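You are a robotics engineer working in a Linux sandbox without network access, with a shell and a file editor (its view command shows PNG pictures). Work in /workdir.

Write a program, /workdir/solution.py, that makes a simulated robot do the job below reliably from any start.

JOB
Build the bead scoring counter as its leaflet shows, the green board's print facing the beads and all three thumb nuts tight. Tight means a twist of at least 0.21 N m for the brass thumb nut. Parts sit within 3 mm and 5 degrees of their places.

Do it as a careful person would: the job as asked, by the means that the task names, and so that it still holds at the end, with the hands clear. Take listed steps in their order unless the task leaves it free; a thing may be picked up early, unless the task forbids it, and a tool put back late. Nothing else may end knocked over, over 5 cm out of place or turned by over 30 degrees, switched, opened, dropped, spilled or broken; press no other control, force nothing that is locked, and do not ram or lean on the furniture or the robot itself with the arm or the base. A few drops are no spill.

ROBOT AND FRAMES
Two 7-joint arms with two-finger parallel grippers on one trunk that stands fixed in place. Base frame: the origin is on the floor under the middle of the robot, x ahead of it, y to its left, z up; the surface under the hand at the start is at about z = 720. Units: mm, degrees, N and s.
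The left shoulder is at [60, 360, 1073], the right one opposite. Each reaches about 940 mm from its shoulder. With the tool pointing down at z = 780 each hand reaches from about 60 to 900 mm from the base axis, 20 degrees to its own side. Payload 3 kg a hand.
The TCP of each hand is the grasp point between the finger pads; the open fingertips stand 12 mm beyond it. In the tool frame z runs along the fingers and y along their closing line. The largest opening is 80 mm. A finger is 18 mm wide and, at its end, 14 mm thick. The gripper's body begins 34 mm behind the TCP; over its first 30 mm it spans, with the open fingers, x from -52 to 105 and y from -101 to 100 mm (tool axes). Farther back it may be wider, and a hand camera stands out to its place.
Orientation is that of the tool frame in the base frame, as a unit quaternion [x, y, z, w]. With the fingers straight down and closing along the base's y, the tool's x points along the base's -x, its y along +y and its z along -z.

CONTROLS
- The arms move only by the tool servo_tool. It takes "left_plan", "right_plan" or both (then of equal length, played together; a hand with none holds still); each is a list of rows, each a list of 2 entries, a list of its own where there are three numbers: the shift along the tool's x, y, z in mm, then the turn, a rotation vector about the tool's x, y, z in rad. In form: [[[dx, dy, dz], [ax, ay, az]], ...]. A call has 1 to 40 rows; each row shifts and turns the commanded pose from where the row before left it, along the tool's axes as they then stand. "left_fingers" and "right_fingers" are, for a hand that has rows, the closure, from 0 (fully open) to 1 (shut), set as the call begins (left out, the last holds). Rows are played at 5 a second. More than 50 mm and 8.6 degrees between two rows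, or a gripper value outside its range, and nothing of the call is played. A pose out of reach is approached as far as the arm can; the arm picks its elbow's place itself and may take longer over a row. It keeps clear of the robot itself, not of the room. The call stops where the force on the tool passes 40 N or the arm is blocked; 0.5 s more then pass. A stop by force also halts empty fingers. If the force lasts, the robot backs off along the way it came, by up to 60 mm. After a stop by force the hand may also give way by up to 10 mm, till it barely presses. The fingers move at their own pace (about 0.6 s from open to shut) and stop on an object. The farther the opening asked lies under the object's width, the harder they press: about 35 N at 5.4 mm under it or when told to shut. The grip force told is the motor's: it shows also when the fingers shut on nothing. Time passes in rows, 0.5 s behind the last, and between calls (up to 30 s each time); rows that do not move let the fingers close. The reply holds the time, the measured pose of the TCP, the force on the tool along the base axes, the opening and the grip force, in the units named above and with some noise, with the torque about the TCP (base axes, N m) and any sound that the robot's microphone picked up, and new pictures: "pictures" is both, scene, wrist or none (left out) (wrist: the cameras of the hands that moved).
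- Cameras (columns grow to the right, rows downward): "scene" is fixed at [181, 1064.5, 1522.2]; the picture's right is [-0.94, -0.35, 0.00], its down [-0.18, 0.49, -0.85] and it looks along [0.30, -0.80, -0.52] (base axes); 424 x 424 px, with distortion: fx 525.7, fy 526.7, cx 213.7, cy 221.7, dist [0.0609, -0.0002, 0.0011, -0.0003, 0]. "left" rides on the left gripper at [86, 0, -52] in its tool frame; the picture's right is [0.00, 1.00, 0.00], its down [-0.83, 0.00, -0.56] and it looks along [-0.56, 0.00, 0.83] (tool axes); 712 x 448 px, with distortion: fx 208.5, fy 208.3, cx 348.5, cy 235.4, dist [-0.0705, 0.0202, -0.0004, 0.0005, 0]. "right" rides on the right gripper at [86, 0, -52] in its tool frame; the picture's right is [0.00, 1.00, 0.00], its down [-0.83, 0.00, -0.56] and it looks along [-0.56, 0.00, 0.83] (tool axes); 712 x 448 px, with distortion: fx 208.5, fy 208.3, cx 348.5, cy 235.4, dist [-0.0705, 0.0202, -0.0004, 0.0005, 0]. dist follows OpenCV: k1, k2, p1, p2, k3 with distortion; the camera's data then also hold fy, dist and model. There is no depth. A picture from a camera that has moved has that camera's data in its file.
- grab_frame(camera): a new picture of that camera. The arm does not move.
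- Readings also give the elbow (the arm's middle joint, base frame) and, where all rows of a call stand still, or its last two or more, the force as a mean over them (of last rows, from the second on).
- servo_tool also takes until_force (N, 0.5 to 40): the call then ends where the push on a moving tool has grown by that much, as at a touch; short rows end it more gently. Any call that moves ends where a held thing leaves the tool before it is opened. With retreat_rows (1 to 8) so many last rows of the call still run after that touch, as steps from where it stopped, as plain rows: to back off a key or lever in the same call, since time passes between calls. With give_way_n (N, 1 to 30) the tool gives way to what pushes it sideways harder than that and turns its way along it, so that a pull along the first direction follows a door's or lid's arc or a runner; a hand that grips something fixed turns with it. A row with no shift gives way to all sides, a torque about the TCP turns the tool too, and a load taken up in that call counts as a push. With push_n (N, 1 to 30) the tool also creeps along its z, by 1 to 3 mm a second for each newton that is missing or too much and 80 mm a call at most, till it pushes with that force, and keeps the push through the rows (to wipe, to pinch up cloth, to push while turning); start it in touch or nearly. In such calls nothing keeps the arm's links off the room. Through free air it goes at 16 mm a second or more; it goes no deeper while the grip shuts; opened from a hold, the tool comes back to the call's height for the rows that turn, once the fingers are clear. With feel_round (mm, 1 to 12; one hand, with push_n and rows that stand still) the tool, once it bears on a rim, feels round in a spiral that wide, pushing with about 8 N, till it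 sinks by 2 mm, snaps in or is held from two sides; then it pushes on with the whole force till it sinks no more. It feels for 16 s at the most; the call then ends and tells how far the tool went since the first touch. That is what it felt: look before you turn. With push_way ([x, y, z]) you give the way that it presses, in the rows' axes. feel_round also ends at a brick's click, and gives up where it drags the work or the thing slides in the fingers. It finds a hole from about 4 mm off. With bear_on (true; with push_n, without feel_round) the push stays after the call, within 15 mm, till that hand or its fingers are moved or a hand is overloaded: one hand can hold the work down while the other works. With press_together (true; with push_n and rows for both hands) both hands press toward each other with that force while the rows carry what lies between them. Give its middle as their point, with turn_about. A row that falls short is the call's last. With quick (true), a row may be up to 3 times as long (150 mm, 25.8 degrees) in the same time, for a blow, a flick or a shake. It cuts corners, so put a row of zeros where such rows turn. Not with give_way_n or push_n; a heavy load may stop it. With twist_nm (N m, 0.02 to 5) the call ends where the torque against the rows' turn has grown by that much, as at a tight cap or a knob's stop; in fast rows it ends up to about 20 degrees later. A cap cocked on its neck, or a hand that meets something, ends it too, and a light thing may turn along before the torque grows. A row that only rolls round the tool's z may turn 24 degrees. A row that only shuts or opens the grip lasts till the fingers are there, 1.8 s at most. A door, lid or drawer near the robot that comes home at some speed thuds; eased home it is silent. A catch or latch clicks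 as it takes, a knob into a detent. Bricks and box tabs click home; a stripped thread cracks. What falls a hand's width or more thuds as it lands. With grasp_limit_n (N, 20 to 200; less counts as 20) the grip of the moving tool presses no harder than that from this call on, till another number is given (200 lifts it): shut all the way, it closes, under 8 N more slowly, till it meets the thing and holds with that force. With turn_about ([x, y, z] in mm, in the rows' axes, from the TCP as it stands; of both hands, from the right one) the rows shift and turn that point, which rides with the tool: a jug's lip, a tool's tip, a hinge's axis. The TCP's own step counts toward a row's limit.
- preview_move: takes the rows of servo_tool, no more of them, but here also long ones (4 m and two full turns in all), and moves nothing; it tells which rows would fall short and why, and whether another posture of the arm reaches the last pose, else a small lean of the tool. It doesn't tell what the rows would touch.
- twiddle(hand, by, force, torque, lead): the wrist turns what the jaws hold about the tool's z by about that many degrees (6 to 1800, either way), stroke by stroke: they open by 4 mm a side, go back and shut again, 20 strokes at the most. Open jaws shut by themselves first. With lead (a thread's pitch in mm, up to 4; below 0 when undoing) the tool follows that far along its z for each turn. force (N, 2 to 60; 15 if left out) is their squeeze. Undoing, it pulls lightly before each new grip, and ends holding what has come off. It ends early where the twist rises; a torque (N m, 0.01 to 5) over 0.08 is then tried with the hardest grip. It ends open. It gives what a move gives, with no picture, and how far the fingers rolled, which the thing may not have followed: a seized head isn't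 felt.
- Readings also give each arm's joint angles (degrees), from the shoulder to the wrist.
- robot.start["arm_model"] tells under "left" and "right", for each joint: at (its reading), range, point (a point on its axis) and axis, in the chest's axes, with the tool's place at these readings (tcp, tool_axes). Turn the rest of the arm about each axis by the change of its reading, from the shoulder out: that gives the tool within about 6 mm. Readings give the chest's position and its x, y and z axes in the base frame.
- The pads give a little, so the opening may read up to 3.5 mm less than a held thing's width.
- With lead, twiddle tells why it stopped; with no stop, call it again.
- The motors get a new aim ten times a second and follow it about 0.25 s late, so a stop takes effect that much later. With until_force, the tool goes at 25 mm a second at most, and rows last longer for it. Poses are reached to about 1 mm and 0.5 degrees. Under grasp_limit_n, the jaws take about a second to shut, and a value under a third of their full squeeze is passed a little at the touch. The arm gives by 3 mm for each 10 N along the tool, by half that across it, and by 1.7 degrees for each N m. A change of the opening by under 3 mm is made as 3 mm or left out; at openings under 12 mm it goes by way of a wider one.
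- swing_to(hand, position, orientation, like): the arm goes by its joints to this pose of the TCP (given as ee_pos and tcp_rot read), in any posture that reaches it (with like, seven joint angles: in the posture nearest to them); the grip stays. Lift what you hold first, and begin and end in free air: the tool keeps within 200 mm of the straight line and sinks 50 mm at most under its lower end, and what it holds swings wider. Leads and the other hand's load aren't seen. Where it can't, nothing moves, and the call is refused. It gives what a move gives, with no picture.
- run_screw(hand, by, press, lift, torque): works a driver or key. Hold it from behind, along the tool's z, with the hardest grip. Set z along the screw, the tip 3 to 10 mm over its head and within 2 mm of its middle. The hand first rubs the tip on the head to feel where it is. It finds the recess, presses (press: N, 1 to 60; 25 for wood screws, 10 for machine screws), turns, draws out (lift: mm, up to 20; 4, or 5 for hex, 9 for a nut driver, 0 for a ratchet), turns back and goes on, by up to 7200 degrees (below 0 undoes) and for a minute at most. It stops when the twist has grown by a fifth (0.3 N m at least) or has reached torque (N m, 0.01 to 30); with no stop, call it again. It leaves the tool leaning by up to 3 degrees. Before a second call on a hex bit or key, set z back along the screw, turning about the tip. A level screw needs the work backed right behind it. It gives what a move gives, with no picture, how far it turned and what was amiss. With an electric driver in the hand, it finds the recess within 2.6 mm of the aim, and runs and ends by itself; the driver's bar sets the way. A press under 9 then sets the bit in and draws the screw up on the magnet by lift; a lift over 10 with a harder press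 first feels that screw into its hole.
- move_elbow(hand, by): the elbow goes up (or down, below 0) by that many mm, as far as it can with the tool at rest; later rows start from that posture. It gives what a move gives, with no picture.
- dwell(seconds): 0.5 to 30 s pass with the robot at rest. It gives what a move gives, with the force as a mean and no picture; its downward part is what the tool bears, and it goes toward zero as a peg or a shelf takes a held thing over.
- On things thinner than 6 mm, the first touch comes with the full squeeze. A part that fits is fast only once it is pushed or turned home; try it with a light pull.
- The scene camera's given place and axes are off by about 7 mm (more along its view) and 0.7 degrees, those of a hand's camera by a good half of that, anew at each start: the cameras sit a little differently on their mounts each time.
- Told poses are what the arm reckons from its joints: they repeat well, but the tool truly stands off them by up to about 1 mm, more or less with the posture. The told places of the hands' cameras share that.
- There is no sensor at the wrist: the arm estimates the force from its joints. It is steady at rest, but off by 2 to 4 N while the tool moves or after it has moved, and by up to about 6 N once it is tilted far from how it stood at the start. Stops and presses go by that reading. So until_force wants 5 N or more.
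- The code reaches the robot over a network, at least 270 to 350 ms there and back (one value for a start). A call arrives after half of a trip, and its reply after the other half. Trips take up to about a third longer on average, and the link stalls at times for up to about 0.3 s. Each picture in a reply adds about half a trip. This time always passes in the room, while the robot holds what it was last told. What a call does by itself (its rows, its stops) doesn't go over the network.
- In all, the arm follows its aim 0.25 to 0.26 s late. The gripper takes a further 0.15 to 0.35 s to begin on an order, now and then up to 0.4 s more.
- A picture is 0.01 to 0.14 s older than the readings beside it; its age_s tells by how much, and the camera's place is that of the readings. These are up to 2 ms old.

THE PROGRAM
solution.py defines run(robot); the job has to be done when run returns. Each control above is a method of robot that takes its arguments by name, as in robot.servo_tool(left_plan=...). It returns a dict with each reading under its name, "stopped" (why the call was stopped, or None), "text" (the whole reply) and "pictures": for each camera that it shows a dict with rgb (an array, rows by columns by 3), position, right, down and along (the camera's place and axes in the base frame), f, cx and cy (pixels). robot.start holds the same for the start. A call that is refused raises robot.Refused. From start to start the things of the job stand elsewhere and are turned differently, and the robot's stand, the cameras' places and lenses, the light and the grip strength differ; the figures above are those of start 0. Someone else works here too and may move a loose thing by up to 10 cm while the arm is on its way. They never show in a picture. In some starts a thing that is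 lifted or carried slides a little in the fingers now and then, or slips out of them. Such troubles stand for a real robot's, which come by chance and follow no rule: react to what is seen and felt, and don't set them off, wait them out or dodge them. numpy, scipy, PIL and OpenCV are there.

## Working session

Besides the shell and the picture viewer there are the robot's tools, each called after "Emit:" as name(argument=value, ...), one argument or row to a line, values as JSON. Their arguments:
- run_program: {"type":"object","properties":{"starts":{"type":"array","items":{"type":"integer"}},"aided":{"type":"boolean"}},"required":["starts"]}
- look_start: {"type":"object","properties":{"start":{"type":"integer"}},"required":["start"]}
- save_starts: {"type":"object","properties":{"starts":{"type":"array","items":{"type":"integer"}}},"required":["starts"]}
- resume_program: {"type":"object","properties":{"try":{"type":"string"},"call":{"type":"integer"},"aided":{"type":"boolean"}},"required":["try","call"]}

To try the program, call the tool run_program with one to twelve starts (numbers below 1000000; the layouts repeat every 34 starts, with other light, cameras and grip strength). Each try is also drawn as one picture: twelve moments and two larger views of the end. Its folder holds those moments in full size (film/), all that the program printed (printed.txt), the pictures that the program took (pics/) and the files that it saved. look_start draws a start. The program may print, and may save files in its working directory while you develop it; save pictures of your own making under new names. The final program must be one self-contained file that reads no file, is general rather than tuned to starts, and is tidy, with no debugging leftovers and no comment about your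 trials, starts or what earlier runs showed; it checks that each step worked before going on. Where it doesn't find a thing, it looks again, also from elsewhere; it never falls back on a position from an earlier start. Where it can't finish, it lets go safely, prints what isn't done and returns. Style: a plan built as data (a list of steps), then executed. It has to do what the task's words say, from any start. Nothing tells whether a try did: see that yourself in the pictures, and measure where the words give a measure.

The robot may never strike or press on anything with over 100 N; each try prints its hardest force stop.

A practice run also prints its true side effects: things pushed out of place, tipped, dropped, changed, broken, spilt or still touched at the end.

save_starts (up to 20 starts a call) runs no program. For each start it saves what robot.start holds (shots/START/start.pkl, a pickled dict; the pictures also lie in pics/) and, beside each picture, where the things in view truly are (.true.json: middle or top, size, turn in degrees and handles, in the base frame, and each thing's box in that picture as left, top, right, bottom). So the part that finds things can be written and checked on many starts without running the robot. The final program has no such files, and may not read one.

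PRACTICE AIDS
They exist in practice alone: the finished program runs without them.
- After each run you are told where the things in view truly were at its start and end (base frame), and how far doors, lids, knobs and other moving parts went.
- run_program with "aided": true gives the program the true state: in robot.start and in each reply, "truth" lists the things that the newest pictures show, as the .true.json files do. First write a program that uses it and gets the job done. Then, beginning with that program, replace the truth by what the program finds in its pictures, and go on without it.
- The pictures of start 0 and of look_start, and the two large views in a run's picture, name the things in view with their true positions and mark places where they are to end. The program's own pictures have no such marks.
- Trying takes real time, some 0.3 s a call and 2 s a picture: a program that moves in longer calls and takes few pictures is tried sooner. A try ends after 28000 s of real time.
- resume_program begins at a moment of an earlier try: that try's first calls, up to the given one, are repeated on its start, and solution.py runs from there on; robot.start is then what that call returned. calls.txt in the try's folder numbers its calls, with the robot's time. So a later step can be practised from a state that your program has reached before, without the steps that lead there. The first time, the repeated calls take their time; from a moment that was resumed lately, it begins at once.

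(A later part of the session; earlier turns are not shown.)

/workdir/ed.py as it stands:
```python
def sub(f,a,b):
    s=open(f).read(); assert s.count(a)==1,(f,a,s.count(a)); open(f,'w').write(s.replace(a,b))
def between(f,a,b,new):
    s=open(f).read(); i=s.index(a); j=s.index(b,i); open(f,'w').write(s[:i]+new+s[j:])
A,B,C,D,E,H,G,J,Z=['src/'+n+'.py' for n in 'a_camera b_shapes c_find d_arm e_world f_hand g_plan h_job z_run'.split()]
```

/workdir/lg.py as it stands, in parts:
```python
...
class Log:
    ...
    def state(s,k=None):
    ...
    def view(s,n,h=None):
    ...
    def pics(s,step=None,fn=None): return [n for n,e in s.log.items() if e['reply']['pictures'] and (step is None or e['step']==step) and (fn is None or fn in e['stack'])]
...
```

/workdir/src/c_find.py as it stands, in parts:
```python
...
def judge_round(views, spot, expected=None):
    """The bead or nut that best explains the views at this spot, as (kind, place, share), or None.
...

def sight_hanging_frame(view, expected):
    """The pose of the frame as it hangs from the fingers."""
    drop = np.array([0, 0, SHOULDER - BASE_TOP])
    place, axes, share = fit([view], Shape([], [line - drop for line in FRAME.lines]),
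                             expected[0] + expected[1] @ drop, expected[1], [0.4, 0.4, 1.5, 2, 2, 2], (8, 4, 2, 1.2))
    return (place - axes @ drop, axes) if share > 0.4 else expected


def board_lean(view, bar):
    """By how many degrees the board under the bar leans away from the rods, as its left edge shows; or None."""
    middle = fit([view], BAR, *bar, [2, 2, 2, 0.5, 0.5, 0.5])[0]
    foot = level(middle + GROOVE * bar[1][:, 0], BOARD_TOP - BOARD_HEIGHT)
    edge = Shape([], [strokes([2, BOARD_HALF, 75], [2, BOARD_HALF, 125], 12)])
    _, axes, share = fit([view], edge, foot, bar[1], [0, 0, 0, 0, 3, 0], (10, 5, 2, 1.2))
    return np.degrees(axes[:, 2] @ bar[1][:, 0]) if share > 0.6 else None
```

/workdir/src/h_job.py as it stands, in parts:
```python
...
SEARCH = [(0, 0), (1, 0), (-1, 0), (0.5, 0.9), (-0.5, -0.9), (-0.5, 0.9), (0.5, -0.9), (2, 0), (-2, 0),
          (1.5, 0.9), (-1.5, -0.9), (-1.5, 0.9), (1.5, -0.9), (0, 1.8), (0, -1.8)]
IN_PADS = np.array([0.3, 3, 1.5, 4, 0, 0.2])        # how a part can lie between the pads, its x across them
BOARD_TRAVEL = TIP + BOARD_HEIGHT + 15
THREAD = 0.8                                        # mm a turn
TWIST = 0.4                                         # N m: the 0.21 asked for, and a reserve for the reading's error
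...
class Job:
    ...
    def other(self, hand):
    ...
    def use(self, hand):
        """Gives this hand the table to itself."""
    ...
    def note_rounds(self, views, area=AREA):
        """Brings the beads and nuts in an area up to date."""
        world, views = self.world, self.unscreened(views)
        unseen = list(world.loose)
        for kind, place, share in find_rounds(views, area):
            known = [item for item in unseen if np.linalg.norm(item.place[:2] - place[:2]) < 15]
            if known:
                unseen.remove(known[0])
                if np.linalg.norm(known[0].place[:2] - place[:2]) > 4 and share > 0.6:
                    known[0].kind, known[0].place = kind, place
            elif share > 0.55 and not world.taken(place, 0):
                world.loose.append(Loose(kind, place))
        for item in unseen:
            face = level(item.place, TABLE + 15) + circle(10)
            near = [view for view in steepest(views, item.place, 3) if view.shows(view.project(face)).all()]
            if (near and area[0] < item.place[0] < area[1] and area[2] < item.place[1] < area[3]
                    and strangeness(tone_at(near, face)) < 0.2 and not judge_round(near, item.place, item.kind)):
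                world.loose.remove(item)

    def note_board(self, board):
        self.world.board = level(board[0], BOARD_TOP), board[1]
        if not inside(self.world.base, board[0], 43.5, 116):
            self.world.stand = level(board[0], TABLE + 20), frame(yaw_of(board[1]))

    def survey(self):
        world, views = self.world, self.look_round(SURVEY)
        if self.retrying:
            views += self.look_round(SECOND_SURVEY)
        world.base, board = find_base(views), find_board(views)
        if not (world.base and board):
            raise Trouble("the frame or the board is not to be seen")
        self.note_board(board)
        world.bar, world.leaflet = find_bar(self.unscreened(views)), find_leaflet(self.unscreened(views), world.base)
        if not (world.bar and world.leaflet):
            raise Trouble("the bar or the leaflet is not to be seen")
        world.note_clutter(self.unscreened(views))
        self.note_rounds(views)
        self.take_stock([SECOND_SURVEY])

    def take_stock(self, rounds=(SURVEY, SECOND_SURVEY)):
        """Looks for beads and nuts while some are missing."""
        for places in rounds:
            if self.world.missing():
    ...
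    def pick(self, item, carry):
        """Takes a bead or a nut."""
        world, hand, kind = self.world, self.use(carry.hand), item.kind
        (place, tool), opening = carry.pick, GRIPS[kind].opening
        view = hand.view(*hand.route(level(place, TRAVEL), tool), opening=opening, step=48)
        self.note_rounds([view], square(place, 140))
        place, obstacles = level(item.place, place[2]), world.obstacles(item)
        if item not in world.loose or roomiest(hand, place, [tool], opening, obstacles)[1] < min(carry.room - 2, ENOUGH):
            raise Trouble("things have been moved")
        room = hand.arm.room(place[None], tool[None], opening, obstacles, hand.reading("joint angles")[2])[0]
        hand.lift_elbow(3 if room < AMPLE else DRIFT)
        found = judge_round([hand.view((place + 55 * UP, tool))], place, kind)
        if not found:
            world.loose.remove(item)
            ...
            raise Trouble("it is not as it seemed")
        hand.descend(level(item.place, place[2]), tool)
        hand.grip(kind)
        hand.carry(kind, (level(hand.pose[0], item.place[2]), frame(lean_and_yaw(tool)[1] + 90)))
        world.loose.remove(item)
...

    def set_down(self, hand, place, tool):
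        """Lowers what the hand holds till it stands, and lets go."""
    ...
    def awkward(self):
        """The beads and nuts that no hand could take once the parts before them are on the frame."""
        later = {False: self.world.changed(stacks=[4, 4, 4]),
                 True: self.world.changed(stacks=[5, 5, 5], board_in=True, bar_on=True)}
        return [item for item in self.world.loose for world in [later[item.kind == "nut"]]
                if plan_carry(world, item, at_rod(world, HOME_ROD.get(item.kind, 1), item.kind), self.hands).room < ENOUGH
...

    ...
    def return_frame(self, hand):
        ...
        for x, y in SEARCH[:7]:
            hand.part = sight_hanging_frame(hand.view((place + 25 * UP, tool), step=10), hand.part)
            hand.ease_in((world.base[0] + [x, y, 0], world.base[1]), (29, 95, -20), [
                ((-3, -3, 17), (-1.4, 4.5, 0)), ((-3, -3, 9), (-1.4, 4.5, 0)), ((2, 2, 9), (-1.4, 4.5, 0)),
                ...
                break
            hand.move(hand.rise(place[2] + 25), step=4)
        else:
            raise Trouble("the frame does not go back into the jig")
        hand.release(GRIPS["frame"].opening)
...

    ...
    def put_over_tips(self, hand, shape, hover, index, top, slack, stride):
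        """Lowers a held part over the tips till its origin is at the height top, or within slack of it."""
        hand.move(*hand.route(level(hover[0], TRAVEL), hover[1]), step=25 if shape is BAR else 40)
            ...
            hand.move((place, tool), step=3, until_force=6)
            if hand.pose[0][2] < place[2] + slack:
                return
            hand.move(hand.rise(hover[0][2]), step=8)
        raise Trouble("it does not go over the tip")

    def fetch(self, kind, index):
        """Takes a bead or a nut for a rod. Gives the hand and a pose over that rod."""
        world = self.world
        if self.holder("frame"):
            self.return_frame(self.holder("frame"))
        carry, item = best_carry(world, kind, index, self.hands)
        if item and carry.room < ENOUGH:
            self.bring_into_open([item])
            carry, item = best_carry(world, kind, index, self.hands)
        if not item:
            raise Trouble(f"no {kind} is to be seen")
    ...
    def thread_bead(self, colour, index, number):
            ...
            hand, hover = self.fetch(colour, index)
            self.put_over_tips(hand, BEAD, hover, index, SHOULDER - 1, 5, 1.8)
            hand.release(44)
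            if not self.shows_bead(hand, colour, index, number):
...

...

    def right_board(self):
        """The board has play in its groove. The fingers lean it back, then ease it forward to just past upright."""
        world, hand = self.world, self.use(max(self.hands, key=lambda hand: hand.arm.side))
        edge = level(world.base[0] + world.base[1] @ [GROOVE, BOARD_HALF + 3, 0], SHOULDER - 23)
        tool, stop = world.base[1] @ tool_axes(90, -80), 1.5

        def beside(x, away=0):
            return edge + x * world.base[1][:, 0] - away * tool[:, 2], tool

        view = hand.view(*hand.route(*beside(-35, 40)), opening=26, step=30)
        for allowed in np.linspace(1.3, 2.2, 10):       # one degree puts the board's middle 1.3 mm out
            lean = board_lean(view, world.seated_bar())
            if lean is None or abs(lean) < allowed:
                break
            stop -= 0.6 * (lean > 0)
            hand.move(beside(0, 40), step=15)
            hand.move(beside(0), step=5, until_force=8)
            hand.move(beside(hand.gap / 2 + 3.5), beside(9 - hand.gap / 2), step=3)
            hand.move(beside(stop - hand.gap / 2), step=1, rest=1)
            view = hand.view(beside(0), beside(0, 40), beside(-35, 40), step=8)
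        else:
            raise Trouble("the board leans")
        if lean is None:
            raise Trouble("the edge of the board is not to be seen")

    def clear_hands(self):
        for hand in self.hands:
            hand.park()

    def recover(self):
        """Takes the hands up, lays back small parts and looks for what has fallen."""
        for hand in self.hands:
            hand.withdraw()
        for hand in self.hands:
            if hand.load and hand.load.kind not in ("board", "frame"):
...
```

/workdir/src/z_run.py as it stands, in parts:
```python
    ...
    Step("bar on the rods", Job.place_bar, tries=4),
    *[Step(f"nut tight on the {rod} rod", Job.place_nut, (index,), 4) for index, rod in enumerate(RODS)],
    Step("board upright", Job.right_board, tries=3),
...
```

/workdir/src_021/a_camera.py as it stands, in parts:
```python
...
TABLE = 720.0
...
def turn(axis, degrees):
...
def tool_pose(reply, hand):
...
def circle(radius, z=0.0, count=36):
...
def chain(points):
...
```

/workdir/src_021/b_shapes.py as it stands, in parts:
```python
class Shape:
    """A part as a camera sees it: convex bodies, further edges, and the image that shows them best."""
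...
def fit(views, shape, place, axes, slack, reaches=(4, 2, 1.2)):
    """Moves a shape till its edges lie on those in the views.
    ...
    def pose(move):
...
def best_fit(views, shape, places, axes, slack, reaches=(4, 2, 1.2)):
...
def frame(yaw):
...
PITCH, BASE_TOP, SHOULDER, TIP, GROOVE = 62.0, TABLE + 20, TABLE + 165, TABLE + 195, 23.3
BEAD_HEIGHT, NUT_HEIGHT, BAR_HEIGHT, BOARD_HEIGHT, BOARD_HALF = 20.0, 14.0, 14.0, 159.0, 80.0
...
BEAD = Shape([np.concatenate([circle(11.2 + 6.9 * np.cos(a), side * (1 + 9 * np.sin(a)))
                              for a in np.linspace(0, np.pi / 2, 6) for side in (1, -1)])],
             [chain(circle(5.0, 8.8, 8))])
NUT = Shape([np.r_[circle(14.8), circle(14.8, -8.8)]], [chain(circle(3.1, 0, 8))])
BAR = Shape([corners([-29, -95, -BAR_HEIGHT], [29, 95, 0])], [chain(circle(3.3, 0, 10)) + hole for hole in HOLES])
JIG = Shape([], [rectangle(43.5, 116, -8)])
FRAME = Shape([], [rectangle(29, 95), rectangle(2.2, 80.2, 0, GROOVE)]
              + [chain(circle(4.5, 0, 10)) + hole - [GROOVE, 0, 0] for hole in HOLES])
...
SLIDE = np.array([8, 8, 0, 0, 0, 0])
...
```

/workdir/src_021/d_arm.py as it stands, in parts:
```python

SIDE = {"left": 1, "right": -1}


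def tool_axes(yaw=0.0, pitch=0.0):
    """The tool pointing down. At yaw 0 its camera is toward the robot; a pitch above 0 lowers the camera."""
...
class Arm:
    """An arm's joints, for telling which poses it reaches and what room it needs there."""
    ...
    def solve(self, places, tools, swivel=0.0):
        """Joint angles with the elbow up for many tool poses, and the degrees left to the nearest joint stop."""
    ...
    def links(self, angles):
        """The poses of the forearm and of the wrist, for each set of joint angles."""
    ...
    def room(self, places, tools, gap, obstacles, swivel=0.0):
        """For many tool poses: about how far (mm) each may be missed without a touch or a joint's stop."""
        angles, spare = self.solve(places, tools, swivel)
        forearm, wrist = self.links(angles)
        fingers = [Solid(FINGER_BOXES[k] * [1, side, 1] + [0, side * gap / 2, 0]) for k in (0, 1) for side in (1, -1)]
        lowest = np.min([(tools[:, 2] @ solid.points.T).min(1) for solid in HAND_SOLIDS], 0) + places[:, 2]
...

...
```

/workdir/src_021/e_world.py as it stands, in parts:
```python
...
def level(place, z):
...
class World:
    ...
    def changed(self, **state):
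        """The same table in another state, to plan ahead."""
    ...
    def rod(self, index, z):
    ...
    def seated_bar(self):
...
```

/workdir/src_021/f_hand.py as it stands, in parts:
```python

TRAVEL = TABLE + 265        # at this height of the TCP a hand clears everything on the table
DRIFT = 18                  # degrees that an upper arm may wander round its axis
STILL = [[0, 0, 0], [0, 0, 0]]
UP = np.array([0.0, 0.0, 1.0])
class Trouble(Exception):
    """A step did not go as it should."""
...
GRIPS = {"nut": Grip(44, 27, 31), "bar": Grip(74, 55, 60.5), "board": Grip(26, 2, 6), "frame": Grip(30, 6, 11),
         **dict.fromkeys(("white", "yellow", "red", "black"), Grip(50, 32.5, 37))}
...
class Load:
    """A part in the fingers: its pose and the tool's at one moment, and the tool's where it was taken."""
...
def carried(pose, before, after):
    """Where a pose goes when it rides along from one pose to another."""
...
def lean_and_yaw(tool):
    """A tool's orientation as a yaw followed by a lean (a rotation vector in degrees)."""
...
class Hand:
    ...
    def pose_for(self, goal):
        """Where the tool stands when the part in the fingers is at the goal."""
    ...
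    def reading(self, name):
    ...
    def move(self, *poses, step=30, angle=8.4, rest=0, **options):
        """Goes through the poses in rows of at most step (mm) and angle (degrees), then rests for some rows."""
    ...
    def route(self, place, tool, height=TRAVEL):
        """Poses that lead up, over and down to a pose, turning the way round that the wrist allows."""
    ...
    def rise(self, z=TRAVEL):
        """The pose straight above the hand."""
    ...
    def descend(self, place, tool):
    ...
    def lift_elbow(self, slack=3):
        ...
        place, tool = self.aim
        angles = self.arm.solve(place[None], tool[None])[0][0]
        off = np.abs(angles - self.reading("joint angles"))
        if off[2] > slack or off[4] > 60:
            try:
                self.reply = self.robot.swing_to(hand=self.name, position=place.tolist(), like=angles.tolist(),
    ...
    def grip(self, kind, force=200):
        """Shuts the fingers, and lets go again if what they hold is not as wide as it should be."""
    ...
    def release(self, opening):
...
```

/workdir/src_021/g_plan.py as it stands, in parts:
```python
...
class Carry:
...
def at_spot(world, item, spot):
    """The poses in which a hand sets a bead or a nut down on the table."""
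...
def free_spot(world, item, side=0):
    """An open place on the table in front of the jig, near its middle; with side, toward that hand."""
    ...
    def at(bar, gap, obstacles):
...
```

View /workdir/v/a.png

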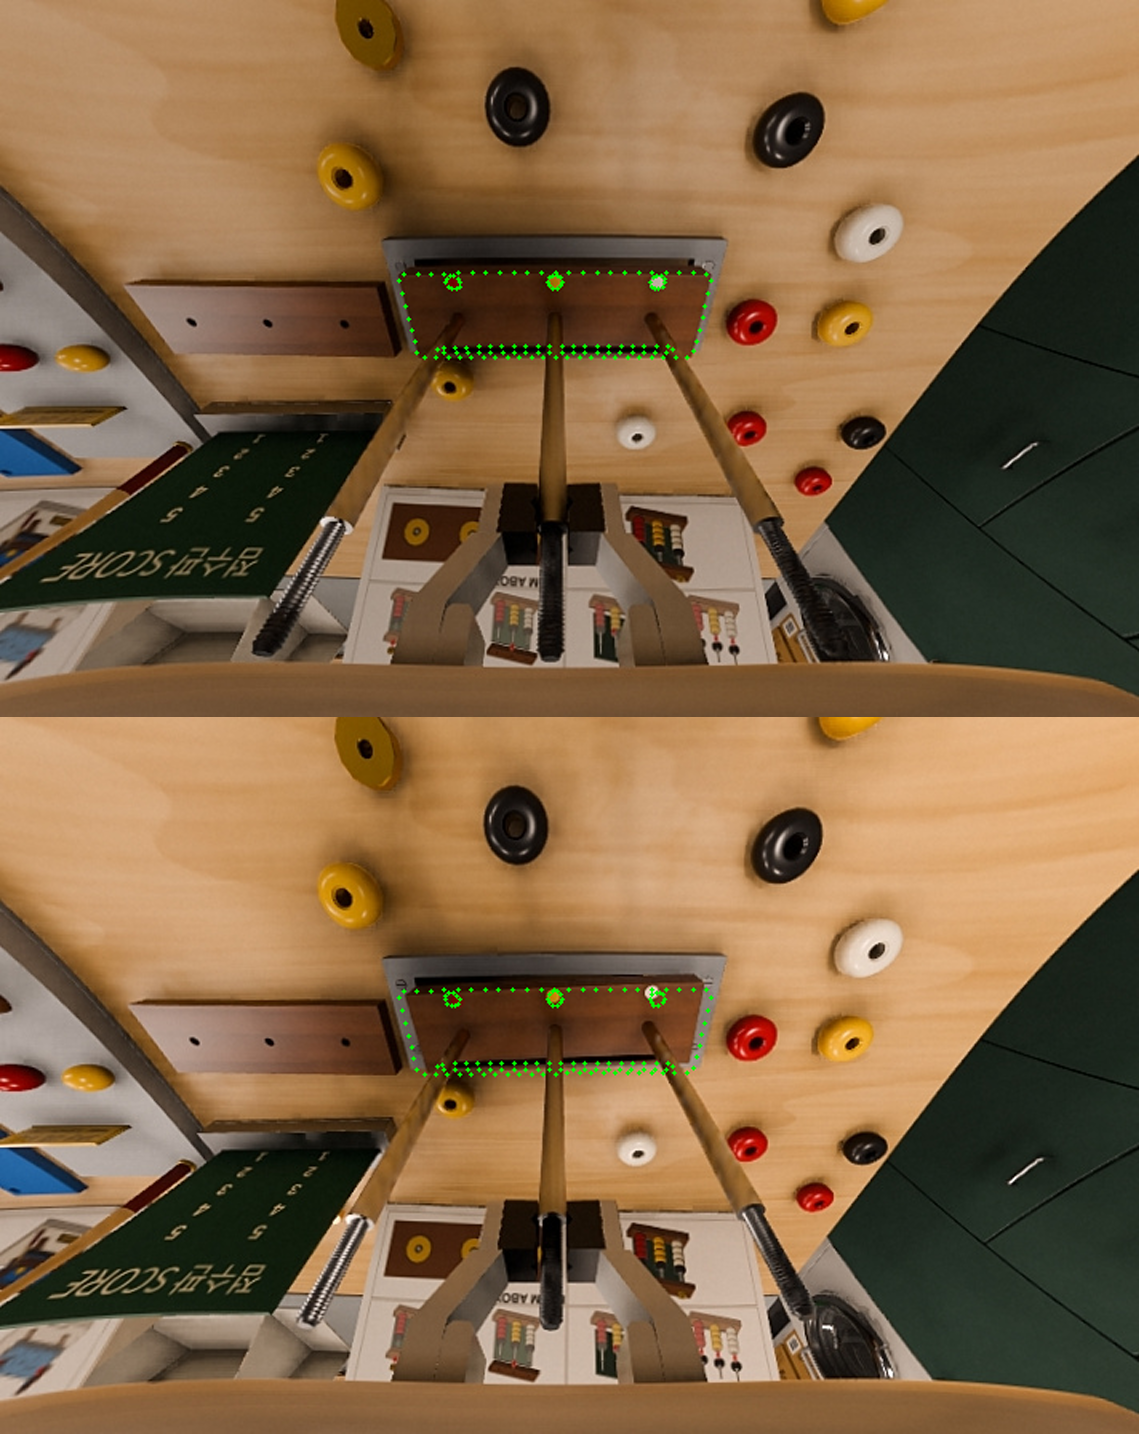

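```bash
cd /workdir && cat > t43.py <<'EOF'
from lg import *
for run in sys.argv[1:]:
    L=Log(run);print(run);last=None
    for n,e in L.log.items():
        st=e['stack'];r=e['reply'];h='left' if 'left_plan' in e['args'] else 'right'
        if ('bring_into_open' in st and ('grip' in st or 'release' in st)) or ('recover' in st and 'recover' not in L.log[n-1]['stack']):
            k=n-1 if 'recover' in st else n
            e=L.log[k];r=e['reply'];h='left' if 'left_plan' in e['args'] else 'right';p,R=tool_pose(r,h)
            print('  ',k,e['step'],'TROUBLE' if k<n else '','/'.join(x for x in e['stack'] if x not in('play','move'))[-40:],h,p,round(np.linalg.norm(lean_and_yaw(R)[0])),round(lean_and_yaw(R)[1]))
    for n in L.pics(fn='right_board'):
        w=L.state(23)[0];print('   lean',n,board_lean(L.view(n),w.seated_bar()))
EOF
python t43.py 024_start50 024_start58; python t43.py 024_start34 024_start38 024_start45 | grep "lean\|start"
```

```text
024_start50
   21 1  _awkward/bring_into_open/take_frame/grip left [702.  -37.7 888.6] 0 0
   27 1  clear_awkward/bring_into_open/pick/grip right [ 781.5 -107.3  734.1] 0 0
   31 1  awkward/bring_into_open/set_down/release right [ 419.8 -140.2  732.9] 0 0
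   35 1 TROUBLE clear_awkward/bring_into_open/pick/view right [862.1 -41.6 791.9] 30 -180
   59 1  ard/bring_into_open/return_frame/release left [702.3 -37.7 887.9] 0 0
   97 5  ad/fetch/bring_into_open/take_frame/grip right [697.2 -36.  885.3] 0 0
   104 5  ead_bead/fetch/bring_into_open/pick/grip left [861.6  43.8 737.3] 25 150
   108 5  d/fetch/bring_into_open/set_down/release left [480.6 100.4 737.4] 25 -10
   119 5  tch/bring_into_open/return_frame/release right [697.8 -36.  885.7] 0 0
   165 9  ad/fetch/bring_into_open/take_frame/grip right [699.4 -37.5 886.5] 0 0
   172 9  ead_bead/fetch/bring_into_open/pick/grip left [800.4  17.4 735.2] 10 150
   176 9  d/fetch/bring_into_open/set_down/release left [480.   99.8 734. ] 10 0
   187 9  tch/bring_into_open/return_frame/release right [699.3 -38.2 887. ] 1 0
   lean 488 3.304062898008257
   lean 493 -1.874125865106864
   lean 498 -1.9834336440295244
   lean 503 -2.0190203260650676
   lean 508 -1.9856753636970352
   lean 513 -2.0276440235467845
   lean 518 -2.0332009569659033
   lean 523 -2.0739540687521196
   lean 528 -2.055402668132288
024_start58
   21 1 TROUBLE kward/bring_into_open/take_frame/descend left [649.9 -37.6 888.9] 0 0
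   33 1  _awkward/bring_into_open/take_frame/grip left [650. -38. 886.] 0 0
   38 1 TROUBLE clear_awkward/bring_into_open/pick/view right [ 820.1 -100.6  789.7] 5 -30
   62 1  ard/bring_into_open/return_frame/release left [650.3 -37.8 886.4] 0 0
   104 5  ad/fetch/bring_into_open/take_frame/grip left [648.9 -37.7 886.7] 0 0
   111 5  ead_bead/fetch/bring_into_open/pick/grip right [766.  -26.5 733.9] 0 0
   115 5  d/fetch/bring_into_open/set_down/release right [ 420.4 -100.   732. ] 0 0
   126 5  tch/bring_into_open/return_frame/release left [648.8 -38.2 886.8] 1 0
   249 13  ad/fetch/bring_into_open/take_frame/grip left [648.  -37.3 885.8] 0 0
   255 13  ead_bead/fetch/bring_into_open/pick/grip right [810.4 -20.8 734.8] 10 20
   259 13  d/fetch/bring_into_open/set_down/release right [ 421.4 -102.2  735.4] 10 10
   270 13  tch/bring_into_open/return_frame/release left [647.2 -37.4 886.3] 1 0
   lean 519 2.810218169258106
   lean 524 -2.140985601607328
   lean 529 2.8849301088383643
   lean 534 -2.090931390487323
   lean 539 -2.176927725389114
   lean 544 -2.1189695247893074
   lean 549 -2.14464890964183
   lean 554 -2.193488613030945
   lean 559 -2.0854898283324554
024_start34
   lean 540 -0.27614149362552753
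024_start38
   lean 516 3.192683891987032
   lean 521 -0.9072839463621921
024_start45
   lean 419 0.052372157951039784
```

```bash
cd /workdir && cat > t44.py <<'EOF'
from lg import *
for run in sorted(glob.glob('runs/024*')+glob.glob('runs/020*')):
    if not glob.glob(run+'/log.pkl'): continue
    L=Log(run[5:]);out=[];N=0
    grips=[n for n,e in L.log.items() if e['stack'][-3:-2]==['grip'] and 'tighten_nut' not in e['stack']]
    seen={}
    for n in L.pics(fn='put_over_tips'):
        g=max(k for k in grips if k<n);seen[g]=seen.get(g,0)+1
        if seen[g]>1: out.append(f'again{n}');continue
        v=L.view(n);tp=tool_pose(L.log[g]['reply'],v.hand);st=L.log[n]['step']
        if st==19: continue
        shape,z=(NUT,734) if st>19 else (BEAD,730)
        ex=carried((level(tp[0],z),frame(lean_and_yaw(tp[1])[1]+90)),tp,(v.tcp,v.tool))
        p,a,s=fit([v],shape,*ex,IN_PADS,(6,4,2,1.2));d=(p-ex[0])@ex[1];ang=np.degrees(np.arccos(min(1,a[:,2]@ex[1][:,2])));N+=1
        if abs(d[2])>1.6 or abs(d[1])>2.5 or ang>5 or s<.45: out.append(f'{n}(st{st}) d={d.round(1)} ang={ang:.0f} s={s:.2f}')
    print(run,N,*out,sep=' | ')
EOF
python t44.py
```

```text
runs/020_start1 | 18 | again48 | again52 | again164 | again168 | again172 | again176
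runs/020_start16 | 15 | 92(st5) d=[-0.2  1.4  2.1] ang=2 s=0.67 | again128 | again206 | again210 | again214 | again218 | again222 | again226 | again230 | again234 | again238
runs/020_start19 | 18 | again94 | again98 | again259 | again355
runs/020_start3 | 18 | again37 | again41 | again56 | again60 | again133 | again137 | again141 | again145 | again149 | again153 | again213 | again217 | again231 | again235
runs/020_start5 | 18 | again27 | again31 | again135 | again139 | 149(st10) d=[-0.3 -1.2 -0.3] ang=2 s=0.44 | again153 | again157 | again161 | again165 | again179 | again183 | again212 | again216 | again250 | again254
runs/020_start6 | 18 | again27 | again31 | again35 | again39 | again53 | again57 | again74 | again78 | again93 | again97 | again111 | again138 | again142 | again157 | again172 | again176 | again180 | again184 | again249 | again253 | again257 | again261 | again295
runs/020_start7 | 18 | again195 | again295
runs/020_start8 | 18 | again52 | again56 | again60 | again64 | again68 | again135 | again160 | again164 | again168 | again207 | again222 | again226 | again230 | again266 | again270
runs/024_start34 | 18 | again156 | again160 | again349
runs/024_start36 | 5 | again64
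runs/024_start38 | 18 | 36(st3) d=[0.3 2.4 0.5] ang=4 s=0.40 | again40 | again44 | again48 | again52 | again69 | again73 | again109 | again113 | again117 | again121 | again136 | 157(st10) d=[-0.1 -1.4 -1. ] ang=1 s=0.40 | again161 | again165 | again169 | again173 | again177 | again181 | 211(st13) d=[-0.3  1.9 -1.5] ang=0 s=0.44 | again215 | 245(st16) d=[ 0.  -3.1 -0.6] ang=2 s=0.45 | again249 | again285 | again289 | again382
runs/024_start43 | 17 | again54 | again58 | again110 | again114 | again129 | again133 | again167 | again171 | again175 | again179 | again196 | again211 | again235 | again239 | again243 | again247
runs/024_start44 | 0
runs/024_start45 | 18 | again68 | again72 | again159 | again163
runs/024_start50 | 18 | again208 | again212 | again216 | again220 | again246 | again250 | again264 | again268 | again272
runs/024_start58 | 18 | again83 | again87 | again221 | again225 | again229 | again233 | again237 | again241 | again282 | again286 | again290 | again294 | again298 | again302
```

```bash
cd /workdir && python - <<'EOF'
from lg import *
for run,a,b in (('020_start16',201,243),('024_start58',277,305),('024_start38',156,184)):
    L=Log(run);print(run,L.state(2)[0].base[0])
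    for n in range(a,b):
        e=L.log[n]
        if 'until_force' in e['args'] or 'release' in e['stack']:
            h='left' if 'left_plan' in e['args'] else 'right';r=e['reply'];p,R=tool_pose(r,h);q=L.log[n-1]['reply']
            print(n,h[0],q[h+'_ee_pos'],p,round(np.linalg.norm(lean_and_yaw(R)[0])),round(lean_and_yaw(R)[1]),q[h+'_force'],r[h+'_force'],(r['stopped'] or '')[:18])
EOF
```

```text
020_start16 [699.1  -38.44 740.  ]
204 l [698.5, -38.8, 935.0] [698.5 -38.8 898.3] 0 40 [-0.6, -2.8, -0.1] [0.8, -0.2, 0.8] stopped in row 16 
208 l [699.5, -39.5, 935.2] [700.1 -38.8 897.9] 0 40 [-0.8, -2.5, -0.6] [-0.5, -2.3, 0.7] stopped in row 15 
212 l [696.4, -39.0, 935.0] [697.6 -39.  899.3] 0 40 [0.5, -1.7, 1.1] [-0.4, -1.2, 0.7] stopped in row 15 
216 l [696.8, -36.3, 934.7] [697.5 -36.4 899.2] 0 40 [-0.4, -2.8, 0.2] [0.4, -1.7, 0.5] stopped in row 15 
220 l [695.4, -39.4, 935.1] [696.6 -39.5 927.6] 0 40 [0.4, -1.0, 0.9] [-0.5, -1.7, 2.0] stopped in row 6 (
224 l [695.9, -36.2, 935.0] [695.6 -36.3 899.6] 0 40 [0.7, -0.2, 1.3] [0.4, -2.2, 1.7] stopped in row 15 
228 l [698.8, -39.3, 935.1] [698.7 -38.6 897.3] 1 40 [0.6, -1.2, -0.9] [0.8, 0.5, -1.0] stopped in row 15 
232 l [701.3, -38.1, 935.6] [701.4 -39.1 898.6] 0 40 [-0.4, -1.2, 0.3] [-0.3, 0.0, -0.5] stopped in row 15 
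236 l [694.4, -38.1, 934.6] [696.  -38.2 928.2] 0 40 [-0.7, -2.3, -0.1] [-0.3, -4.7, 1.5] stopped in row 5 (
240 l [699.9, -36.5, 935.1] [700.  -36.9 886.8] 1 40 [-0.2, -1.5, 2.0] [-2.0, -3.2, -0.1] 
241 l [700.0, -36.9, 886.8] [700. -37. 887.] 1 40 [-2.0, -3.2, -0.1] [-2.0, -2.6, 0.2] 
024_start58 [649.51 -38.22 740.  ]
280 l [648.7, -99.3, 936.0] [649.3 -99.  897.8] 5 -40 [1.6, 0.6, 0.1] [0.6, 1.6, -1.4] stopped in row 16 
284 l [649.8, -97.9, 936.1] [650.4 -99.  897.8] 5 -40 [-0.2, 1.5, 0.2] [1.1, -1.3, -0.7] stopped in row 16 
288 l [647.1, -97.9, 935.5] [648.3 -98.8 898.3] 5 -40 [1.5, 2.0, 0.3] [1.9, -0.5, 0.8] stopped in row 16 
292 l [649.3, -96.8, 935.6] [649.3 -97.7 906.3] 6 -40 [0.8, 1.5, 0.2] [1.5, 1.4, 1.1] stopped in row 12 
296 l [647.6, -99.8, 936.0] [ 649.1 -100.1  897.8] 5 -40 [0.1, 1.4, -0.3] [0.8, 1.5, -0.6] stopped in row 16 
300 l [646.3, -97.1, 935.7] [647.6 -96.9 927.4] 5 -40 [1.1, 0.5, -0.9] [0.9, -0.6, 0.8] stopped in row 6 (
304 l [649.3, -100.4, 935.2] [ 649.6 -100.1  887.8] 10 -40 [0.1, 0.8, -1.3] [1.2, 1.4, -1.3] 
024_start38 [599.21  11.94 740.  ]
159 l [597.4, -49.1, 935.6] [597.2 -48.5 899. ] 5 -40 [1.5, -0.7, -0.3] [2.9, -2.9, -0.7] stopped in row 16 
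163 l [598.4, -48.2, 936.3] [598.4 -48.4 897.1] 5 -40 [2.0, -1.5, -1.0] [0.0, -0.8, -0.2] stopped in row 16 
167 l [594.5, -47.4, 936.3] [594.6 -47.6 926.9] 5 -40 [1.4, -1.0, -0.9] [1.1, -0.8, -0.9] stopped in row 6 (
171 l [597.3, -45.8, 935.2] [597.9 -46.9 926.9] 12 -40 [0.1, -1.1, -0.4] [1.1, -1.8, 0.6] stopped in row 5 (
175 l [596.0, -49.6, 935.8] [596.5 -49.6 926.6] 14 -40 [2.0, -0.6, -2.9] [0.3, -0.6, -1.2] stopped in row 5 (
179 l [595.4, -46.3, 936.2] [595.3 -46.3 928.8] 14 -40 [1.3, -2.1, -0.7] [1.8, -1.0, 1.0] stopped in row 5 (
183 l [598.0, -49.2, 935.7] [598.2 -49.5 890.7] 15 -40 [1.2, -1.1, -0.6] [2.3, -1.4, -0.3] 
```

```bash
cd /workdir && cat > t45.py <<'EOF'
from lg import *
L=Log('024_start43')
for n in (512,549):
    v=L.view(n)
    for r in (8,8.5,9,9.5):
      for h in (5.2,):
        S=Shape([np.r_[circle(14.8,-h),circle(14.8,-14)],np.r_[circle(r),circle(r,-h)]],[chain(circle(3.1,0,8))])
        print(n,r,h,fit([v],S,level(v.tcp,734),np.eye(3),SLIDE,(7,4,2,1.2))[::2],fit([v],NUT,level(v.tcp,734),np.eye(3),SLIDE,(7,4,2,1.2))[::2])
S=Shape([np.r_[circle(14.8,-5.2),circle(14.8,-14)],np.r_[circle(9),circle(9,-5.2)]],[chain(circle(3.1,0,8))])
res=[]
for run in sorted(glob.glob('runs/024*')+glob.glob('runs/020*')):
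    if not glob.glob(run+'/log.pkl'): continue
    L=Log(run[5:])
    for n in L.pics(fn='pick'):
        if L.log[n]['step']>19:
            v=L.view(n)
            if v.tcp[2]<850: res.append([round(fit([v],s,level(v.tcp,734),np.eye(3),SLIDE,(7,4,2,1.2))[2],2) for s in (NUT,S)])
print(res)
A={h:Arm(L.start,h) for h in SIDE}
print(A['left'].range.T,A['right'].range.T)
for x in (380,430,480):
  for z in (1000,1060,1120):
    print(x,z,end=' ')
    for h in SIDE:
        for yaw in (0,90,180,-90):
            a,sp=A[h].solve(np.array([[x,7*SIDE[h],z]],float),(turn([1,0,0],-90*SIDE[h])@tool_axes(yaw*SIDE[h]))[None]);print(h[0],yaw,round(sp[0]),end=' | ')
            if (x,z)==(430,1060): print(a[0].round())
    print()
EOF
python t45.py
```

```text
512 8 5.2 (array([ 356.05, -247.68,  734.  ]), 0.5517241358757019) (array([ 353.05, -247.4 ,  734.  ]), 0.3571428656578064)
512 8.5 5.2 (array([ 356.13, -247.62,  734.  ]), 0.5593220591545105) (array([ 353.05, -247.4 ,  734.  ]), 0.3571428656578064)
512 9 5.2 (array([ 356.14, -247.74,  734.  ]), 0.5938737392425537) (array([ 353.05, -247.4 ,  734.  ]), 0.3571428656578064)
512 9.5 5.2 (array([ 356.13, -247.73,  734.  ]), 0.5149633288383484) (array([ 353.05, -247.4 ,  734.  ]), 0.3571428656578064)
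549 8 5.2 (array([ 356.35, -247.67,  734.  ]), 0.5344827771186829) (array([ 353.26, -247.22,  734.  ]), 0.2857142984867096)
549 8.5 5.2 (array([ 356.46, -247.71,  734.  ]), 0.5384523868560791) (array([ 353.26, -247.22,  734.  ]), 0.2857142984867096)
549 9 5.2 (array([ 356.5 , -247.64,  734.  ]), 0.5680167078971863) (array([ 353.26, -247.22,  734.  ]), 0.2857142984867096)
549 9.5 5.2 (array([ 356.55, -247.7 ,  734.  ]), 0.5514988899230957) (array([ 353.26, -247.22,  734.  ]), 0.2857142984867096)
[[0.72, 0.34], [0.66, 0.35], [0.74, 0.36], [0.69, 0.26], [0.43, 0.28], [0.62, 0.28], [0.74, 0.39], [0.73, 0.28], [0.73, 0.24], [0.7, 0.29], [0.76, 0.32], [0.75, 0.32], [0.66, 0.27], [0.75, 0.22], [0.66, 0.25], [0.8, 0.26], [0.76, 0.35], [0.86, 0.3], [0.72, 0.26], [0.76, 0.26], [0.8, 0.35], [0.71, 0.3], [0.86, 0.33], [0.81, 0.25], [0.71, 0.33], [0.8, 0.28], [0.7, 0.27], [0.68, 0.23], [0.67, 0.28], [0.66, 0.26], [0.63, 0.43], [0.62, 0.3], [0.63, 0.23], [0.82, 0.31], [0.63, 0.3], [0.51, 0.28], [0.6, 0.34], [0.61, 0.37], [0.7, 0.26], [0.74, 0.28], [0.84, 0.27], [0.36, 0.59], [0.29, 0.57], [0.73, 0.33], [0.8, 0.25], [0.82, 0.3], [0.76, 0.34], [0.76, 0.23], [0.84, 0.28], [0.71, 0.24], [0.75, 0.22], [0.76, 0.32], [0.64, 0.3]]
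[[-164.  -99. -164.    6. -164.  -33. -209.]
 [ 164.   99.  164.  174.  164.  179.  119.]] [[-164.  -99. -164.    6. -164.  -33. -209.]
 [ 164.   99.  164.  174.  164.  179.  119.]]
380 1000 l 0 -1 | l 90 19 | l 180 -1 | l -90 19 | r 0 19 | r 90 19 | r 180 -4 | r -90 19 | 
380 1060 l 0 -1 | l 90 18 | l 180 -1 | l -90 18 | r 0 18 | r 90 18 | r 180 -13 | r -90 18 | 
380 1120 l 0 -1 | l 90 19 | l 180 -1 | l -90 19 | r 0 19 | r 90 19 | r 180 -22 | r -90 19 | 
430 1000 l 0 -1 | l 90 27 | l 180 -1 | l -90 27 | r 0 27 | r 90 27 | r 180 -7 | r -90 27 | 
430 1060 l 0 -1 | [118. -77. -80. 148.  72.   6. -57.]
l 90 26 | [ 24.  -4.   0. 148. 110.  76.  34.]
l 180 -1 | [118. -77. -80. 148.  72.   6. 123.]
l -90 26 | [  24.   -4.    0.  148.  110.   76. -146.]
r 0 26 | [ 24.  -4.   0. 148. 110.  76. -56.]
r 90 26 | [ 24.  -4.   0. 148. 110.  76.  34.]
r 180 -15 | [ 24.  -4.   0. 148. 110.  76. 124.]
r -90 26 | [  24.   -4.    0.  148.  110.   76. -146.]

430 1120 l 0 -1 | l 90 27 | l 180 -1 | l -90 27 | r 0 27 | r 90 27 | r 180 -23 | r -90 27 | 
480 1000 l 0 35 | l 90 35 | l 180 -9 | l -90 35 | r 0 35 | r 90 35 | r 180 -9 | r -90 35 | 
480 1060 l 0 -1 | l 90 34 | l 180 -1 | l -90 34 | r 0 34 | r 90 34 | r 180 -17 | r -90 34 | 
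480 1120 l 0 -1 | l 90 35 | l 180 -1 | l -90 35 | r 0 35 | r 90 35 | r 180 -24 | r -90 35 | 
```

```bash
cd /workdir && cat > /tmp/e.py <<'EOF'
import sys; sys.path.insert(0,'/workdir')
from ed import *
sub(H,'TRAVEL = TABLE + 265        # at this height of the TCP a hand clears everything on the table\n','')
sub(D,'SIDE = {"left": 1, "right": -1}\n','SIDE = {"left": 1, "right": -1}\nTRAVEL = TABLE + 265        # at this height of the TCP a hand clears everything on the table\n')
sub(D,'''        """For many tool poses: about how far (mm) each may be missed without a touch or a joint's stop."""
        angles, spare = self.solve(places, tools, swivel)
        forearm, wrist = self.links(angles)
''','''        """For many tool poses, reached from above: about how far (mm) each may be missed without a touch or a stop."""
        way = np.linspace(places, places * [1, 1, 0] + [0, 0, TRAVEL], 3)
        angles, spare = self.solve(np.concatenate(way), np.tile(tools, (3, 1, 1)), swivel)
        spare = (spare.reshape(3, -1) * [[1], [2], [2]]).min(0)
        forearm, wrist = self.links(angles[:len(places)])
''')
sub(H,'''        angles = self.arm.solve(place[None], tool[None])[0][0]
        off = np.abs(angles - self.reading("joint angles"))
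        if off[2] > slack or off[4] > 60:
''','''        (angles,), (spare,) = self.arm.solve(place[None], tool[None])
        off = np.abs(angles - self.reading("joint angles"))
        if spare > 0 and (off[2] > slack or off[4] > 60):
''')
sub(B,'BAR = Shape(','''UPTURNED_NUT = Shape([np.r_[circle(14.8, -5.2), circle(14.8, -NUT_HEIGHT)], np.r_[circle(9), circle(9, -5.2)]], NUT.lines)
BAR = Shape(''')
between(C,'def sight_hanging_frame','def board_lean','''def find_upturned_nut(view, spot):
    """Where the nut at this spot is, if it lies with its collar up."""
    (place, _, share), usual = (fit([view], shape, np.r_[spot[:2], TABLE + NUT_HEIGHT], np.eye(3), SLIDE, (7, 4, 2, 1.2))
                                for shape in (UPTURNED_NUT, NUT))
    return place if share > max(0.4, usual[2]) else None


def sight_hanging_frame(view, expected):
    """The pose of the frame as it hangs from the fingers, through which it may have slid."""
    drop = np.array([0, 0, SHOULDER - BASE_TOP])
    place, axes, share = best_fit([view], Shape([], [line - drop for line in FRAME.lines]),
                                  [expected[0] + expected[1] @ (drop - [0, 0, slid]) for slid in range(-5, 25, 5)],
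                                  expected[1], [0.4, 0.4, 4, 2, 2, 3], (8, 4, 2, 1.2))
    return (place - axes @ drop, axes) if share > 0.4 else expected


''')
sub(J,'''        later = {False: self.world.changed(stacks=[4, 4, 4]),
                 True: self.world.changed(stacks=[5, 5, 5], board_in=True, bar_on=True)}
''','''        later = {False: self.world.changed(frame_out=False, stacks=[4, 4, 4]),
                 True: self.world.changed(frame_out=False, stacks=[5, 5, 5], board_in=True, bar_on=True)}
''')
sub(J,'''            hand.part = sight_hanging_frame(hand.view((place + 25 * UP, tool), step=10), hand.part)
''','''            hand.part = sight_hanging_frame(hand.view((place + 45 * UP, tool), step=10), hand.part)
            hand.move(hand.pose_for((world.base[0] + 22 * UP, world.base[1])), step=8)
''')
sub(J,'''            hand.move(hand.rise(place[2] + 25), step=4)
        else:
            raise Trouble("the frame does''','''            hand.move(hand.rise(hand.aim[0][2] + 20), step=4)
        else:
            raise Trouble("the frame does''')
sub(J,'''        found = judge_round([hand.view((place + 55 * UP, tool))], place, kind)
''','''        view = hand.view((place + 55 * UP, tool))
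        upturned = find_upturned_nut(view, place) if kind == "nut" else None
        found = judge_round([view], place, kind) if upturned is None else (kind, upturned)
''')
sub(J,'''        hand.descend(level(item.place, place[2]), tool)
        hand.grip(kind)
''','''        hand.descend(level(item.place, place[2] - (upturned is not None)), tool)
        hand.grip(kind)
''')
sub(J,'''        world.loose.remove(item)
        return hand

''','''        world.loose.remove(item)
        if upturned is not None:
            self.turn_over(hand, item)
            raise Trouble("the nut lay upside down")
        return hand

    def turn_over(self, giver, nut):
        """The other hand takes a nut from the opposite side and sets it down the right way up."""
        taker, up_from = self.other(giver), -giver.pose[1][:, 2]
        put = at_spot(self.world, nut, free_spot(self.world, nut, taker.arm.side))(taker, 0)[0]

        def facing(hand, away):
            side = hand.arm.side
            return MEETING + [0, side * away, 0], turn([1, 0, 0], -90 * side) @ tool_axes(90 * side * (hand is taker))

        giver.move(*giver.route(*facing(giver, NUT_HEIGHT - 1)), step=30)
        taker.move(*taker.route(*facing(taker, 70)), opening=GRIPS["nut"].opening, step=40)
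        taker.move(facing(taker, 0), step=5, until_force=8)
        taker.grip("nut")
        taker.load = Load("nut", (taker.pose[0], taker.pose[1] @ tool_axes()), taker.pose, put)
        giver.release(GRIPS["nut"].opening)
        giver.move(facing(giver, 90), step=15)
        self.set_down(self.use(taker), *put)

'''.replace('taker, up_from = self.other(giver), -giver.pose[1][:, 2]','taker = self.other(giver)'))
sub(J,'THREAD = 0.8 ','MEETING = np.array([450, 0, TABLE + 330])           # where one hand passes a nut to the other\nTHREAD = 0.8 ')
# shoulder search
sub(J,'''        """Lowers a held part over the tips till its origin is at the height top, or within slack of it."""''','''        """Lowers a held part over the tips till its origin is within slack of the height top. Gives the pose aimed at."""''')
sub(J,'''            if hand.pose[0][2] < place[2] + slack:
                return
            hand.move(hand.rise(hover[0][2]), step=8)
        raise Trouble("it does not go over the tip")
''','''            if hand.pose[0][2] < place[2] + slack:
                return place, tool
            hand.move(hand.rise(hover[0][2]), step=8)
        raise Trouble("it does not go over the tip")

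    def feel_past_shoulder(self, hand, place, tool):
        """A bead's hole is little wider than the rod. Where it catches on the shoulder, it is tried round about."""
        for x, y in SEARCH[1:] + SEARCH + SEARCH:
            if hand.pose[0][2] < place[2] + 5:
                return
            spot, clear = place + [1.25 * x, 1.25 * y, 0], hand.pose[0][2] + 3
            hand.move(hand.rise(clear), (level(spot, clear), tool), rest=1)
            hand.move((spot, tool), step=2, until_force=6)
        raise Trouble("it does not go past the rod's shoulder")
''')
sub(J,'''            self.put_over_tips(hand, BEAD, hover, index, SHOULDER - 1, 5, 1.8)
''','''            self.feel_past_shoulder(hand, *self.put_over_tips(hand, BEAD, hover, index, SHOULDER - 1, 25, 1.8))
''')
between(J,'    def right_board(self):','    def clear_hands','''    def right_board(self):
        """The board has play in its groove: it is eased forward, till it stands or rests on the top left bead."""
        world, hand = self.world, self.use(max(self.hands, key=lambda hand: hand.arm.side))
        edge = level(world.base[0] + world.base[1] @ [GROOVE, BOARD_HALF + 3, 0], SHOULDER - 23)
        bead, push = world.rod(0, BASE_TOP + 4.5 * BEAD_HEIGHT) + 6 * world.base[1][:, 1], 0.0

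        def beside(place, x, away=0):
            tool = world.base[1] @ tool_axes(90, -80 if place is edge else -88)
            return place + x * world.base[1][:, 0] - away * tool[:, 2], tool

        view = hand.view(*hand.route(*beside(edge, -35, 40)), opening=26, step=30)
        for allowed in np.linspace(1.5, 2.2, 8):       # one degree puts the board's middle 1.3 mm out
            lean, half = board_lean(view, world.seated_bar()), hand.gap / 2
            if lean is None:
                raise Trouble("the edge of the board is not to be seen")
            if abs(lean) < allowed:
                return
            if lean > 0:
                hand.move(beside(edge, 0, 40), step=15)
                hand.move(beside(edge, 0), step=5, until_force=8)
                hand.move(beside(edge, 9 - half), step=3)
                hand.move(beside(edge, 0.9 - half), step=1, rest=1)
                hand.move(beside(edge, 0), beside(edge, 0, 40), step=8)
            else:
                push += 0.6
                hand.move(beside(bead, -half - 38, 55), step=15)
                hand.move(beside(bead, -half - 38), step=5, until_force=8)
                hand.move(beside(bead, -half - 31 + push), step=0.7, rest=1)
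                hand.move(beside(bead, -half - 38), step=1.5)
                hand.move(beside(bead, -half - 38, 55), step=10)
            view = hand.view(beside(edge, -35, 40), step=10)
        raise Trouble("the board leans")

''')
sub(Z,'Job.place_nut, (index,), 4)','Job.place_nut, (index,), 8)')
EOF
python /tmp/e.py; cat add2.py | head -50; grep -n "FINGER_BOXES =" src/d_arm.py
```

```text
def _exp(self):
    world, hand = self.world, self.use(max(self.hands, key=lambda hand: hand.arm.side))
    tool = world.base[1] @ tool_axes(90, -80); X=world.base[1][:,0]
    edge = level(world.base[0] + world.base[1] @ [GROOVE, BOARD_HALF + 3, 0], SHOULDER - 23)
    out = edge - 40 * tool[:, 2]
    def tr():
        t=[t for t in hand.reply['truth'] if 'board' in t['name']]
        return (t[0]['centre'],t[0]['tilt']) if t else None
    def look():
        v=hand.view((out-35*X,tool),step=10);bar=fit([v],BAR,*world.seated_bar(),[2,2,2,.5,.5,.5]);d=(bar[0]-world.seated_bar()[0])*[1,1,0]
        g=world.seated_board();return d,board_lean(v,(g[0]+d,g[1])),board_lean(v,g)
    hand.move(*hand.route(out,tool), opening=26, step=30);print('start',look(),tr())
    for off,gap,step in [(0,5.5,1),(.5,5.5,1),(-.5,5.5,1),(1,5.5,1),(-1,5.5,1),(0,7,1),(-1,7,1),(-2,7,1),(-1.5,7,.3),(-.5,5.5,.3),(0,5.5,.3),(-1,5.5,.3),(-1,7,3),(-.5,5.5,3)]:
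        hand.move((out,tool),(edge+4*X,tool),step=8,opening=26)
        hand.move(rest=2,opening=gap);h=hand.gap/2
        hand.move((edge+(h+4.5)*X,tool),step=1,rest=2);f=hand.reading('force')
        hand.move((edge+off*X,tool),step=step,rest=4);p=hand.pose[0]
        hand.move(rest=2,opening=26)
        hand.move((out,tool),step=10)
        print(off,2*h,step,f,'back finger %.1f'%((p-edge)@X+h),np.round(look()[1],2),tr())
    hand.move(rest=30);print(look(),tr())
PLAN[23].action=_exp;PLAN[24].action=lambda s:None
35:FINGER_BOXES = corners([-9, 0, -6], [9, 14, 10]), corners([-10, 8, -34], [10, 30, -8])
```

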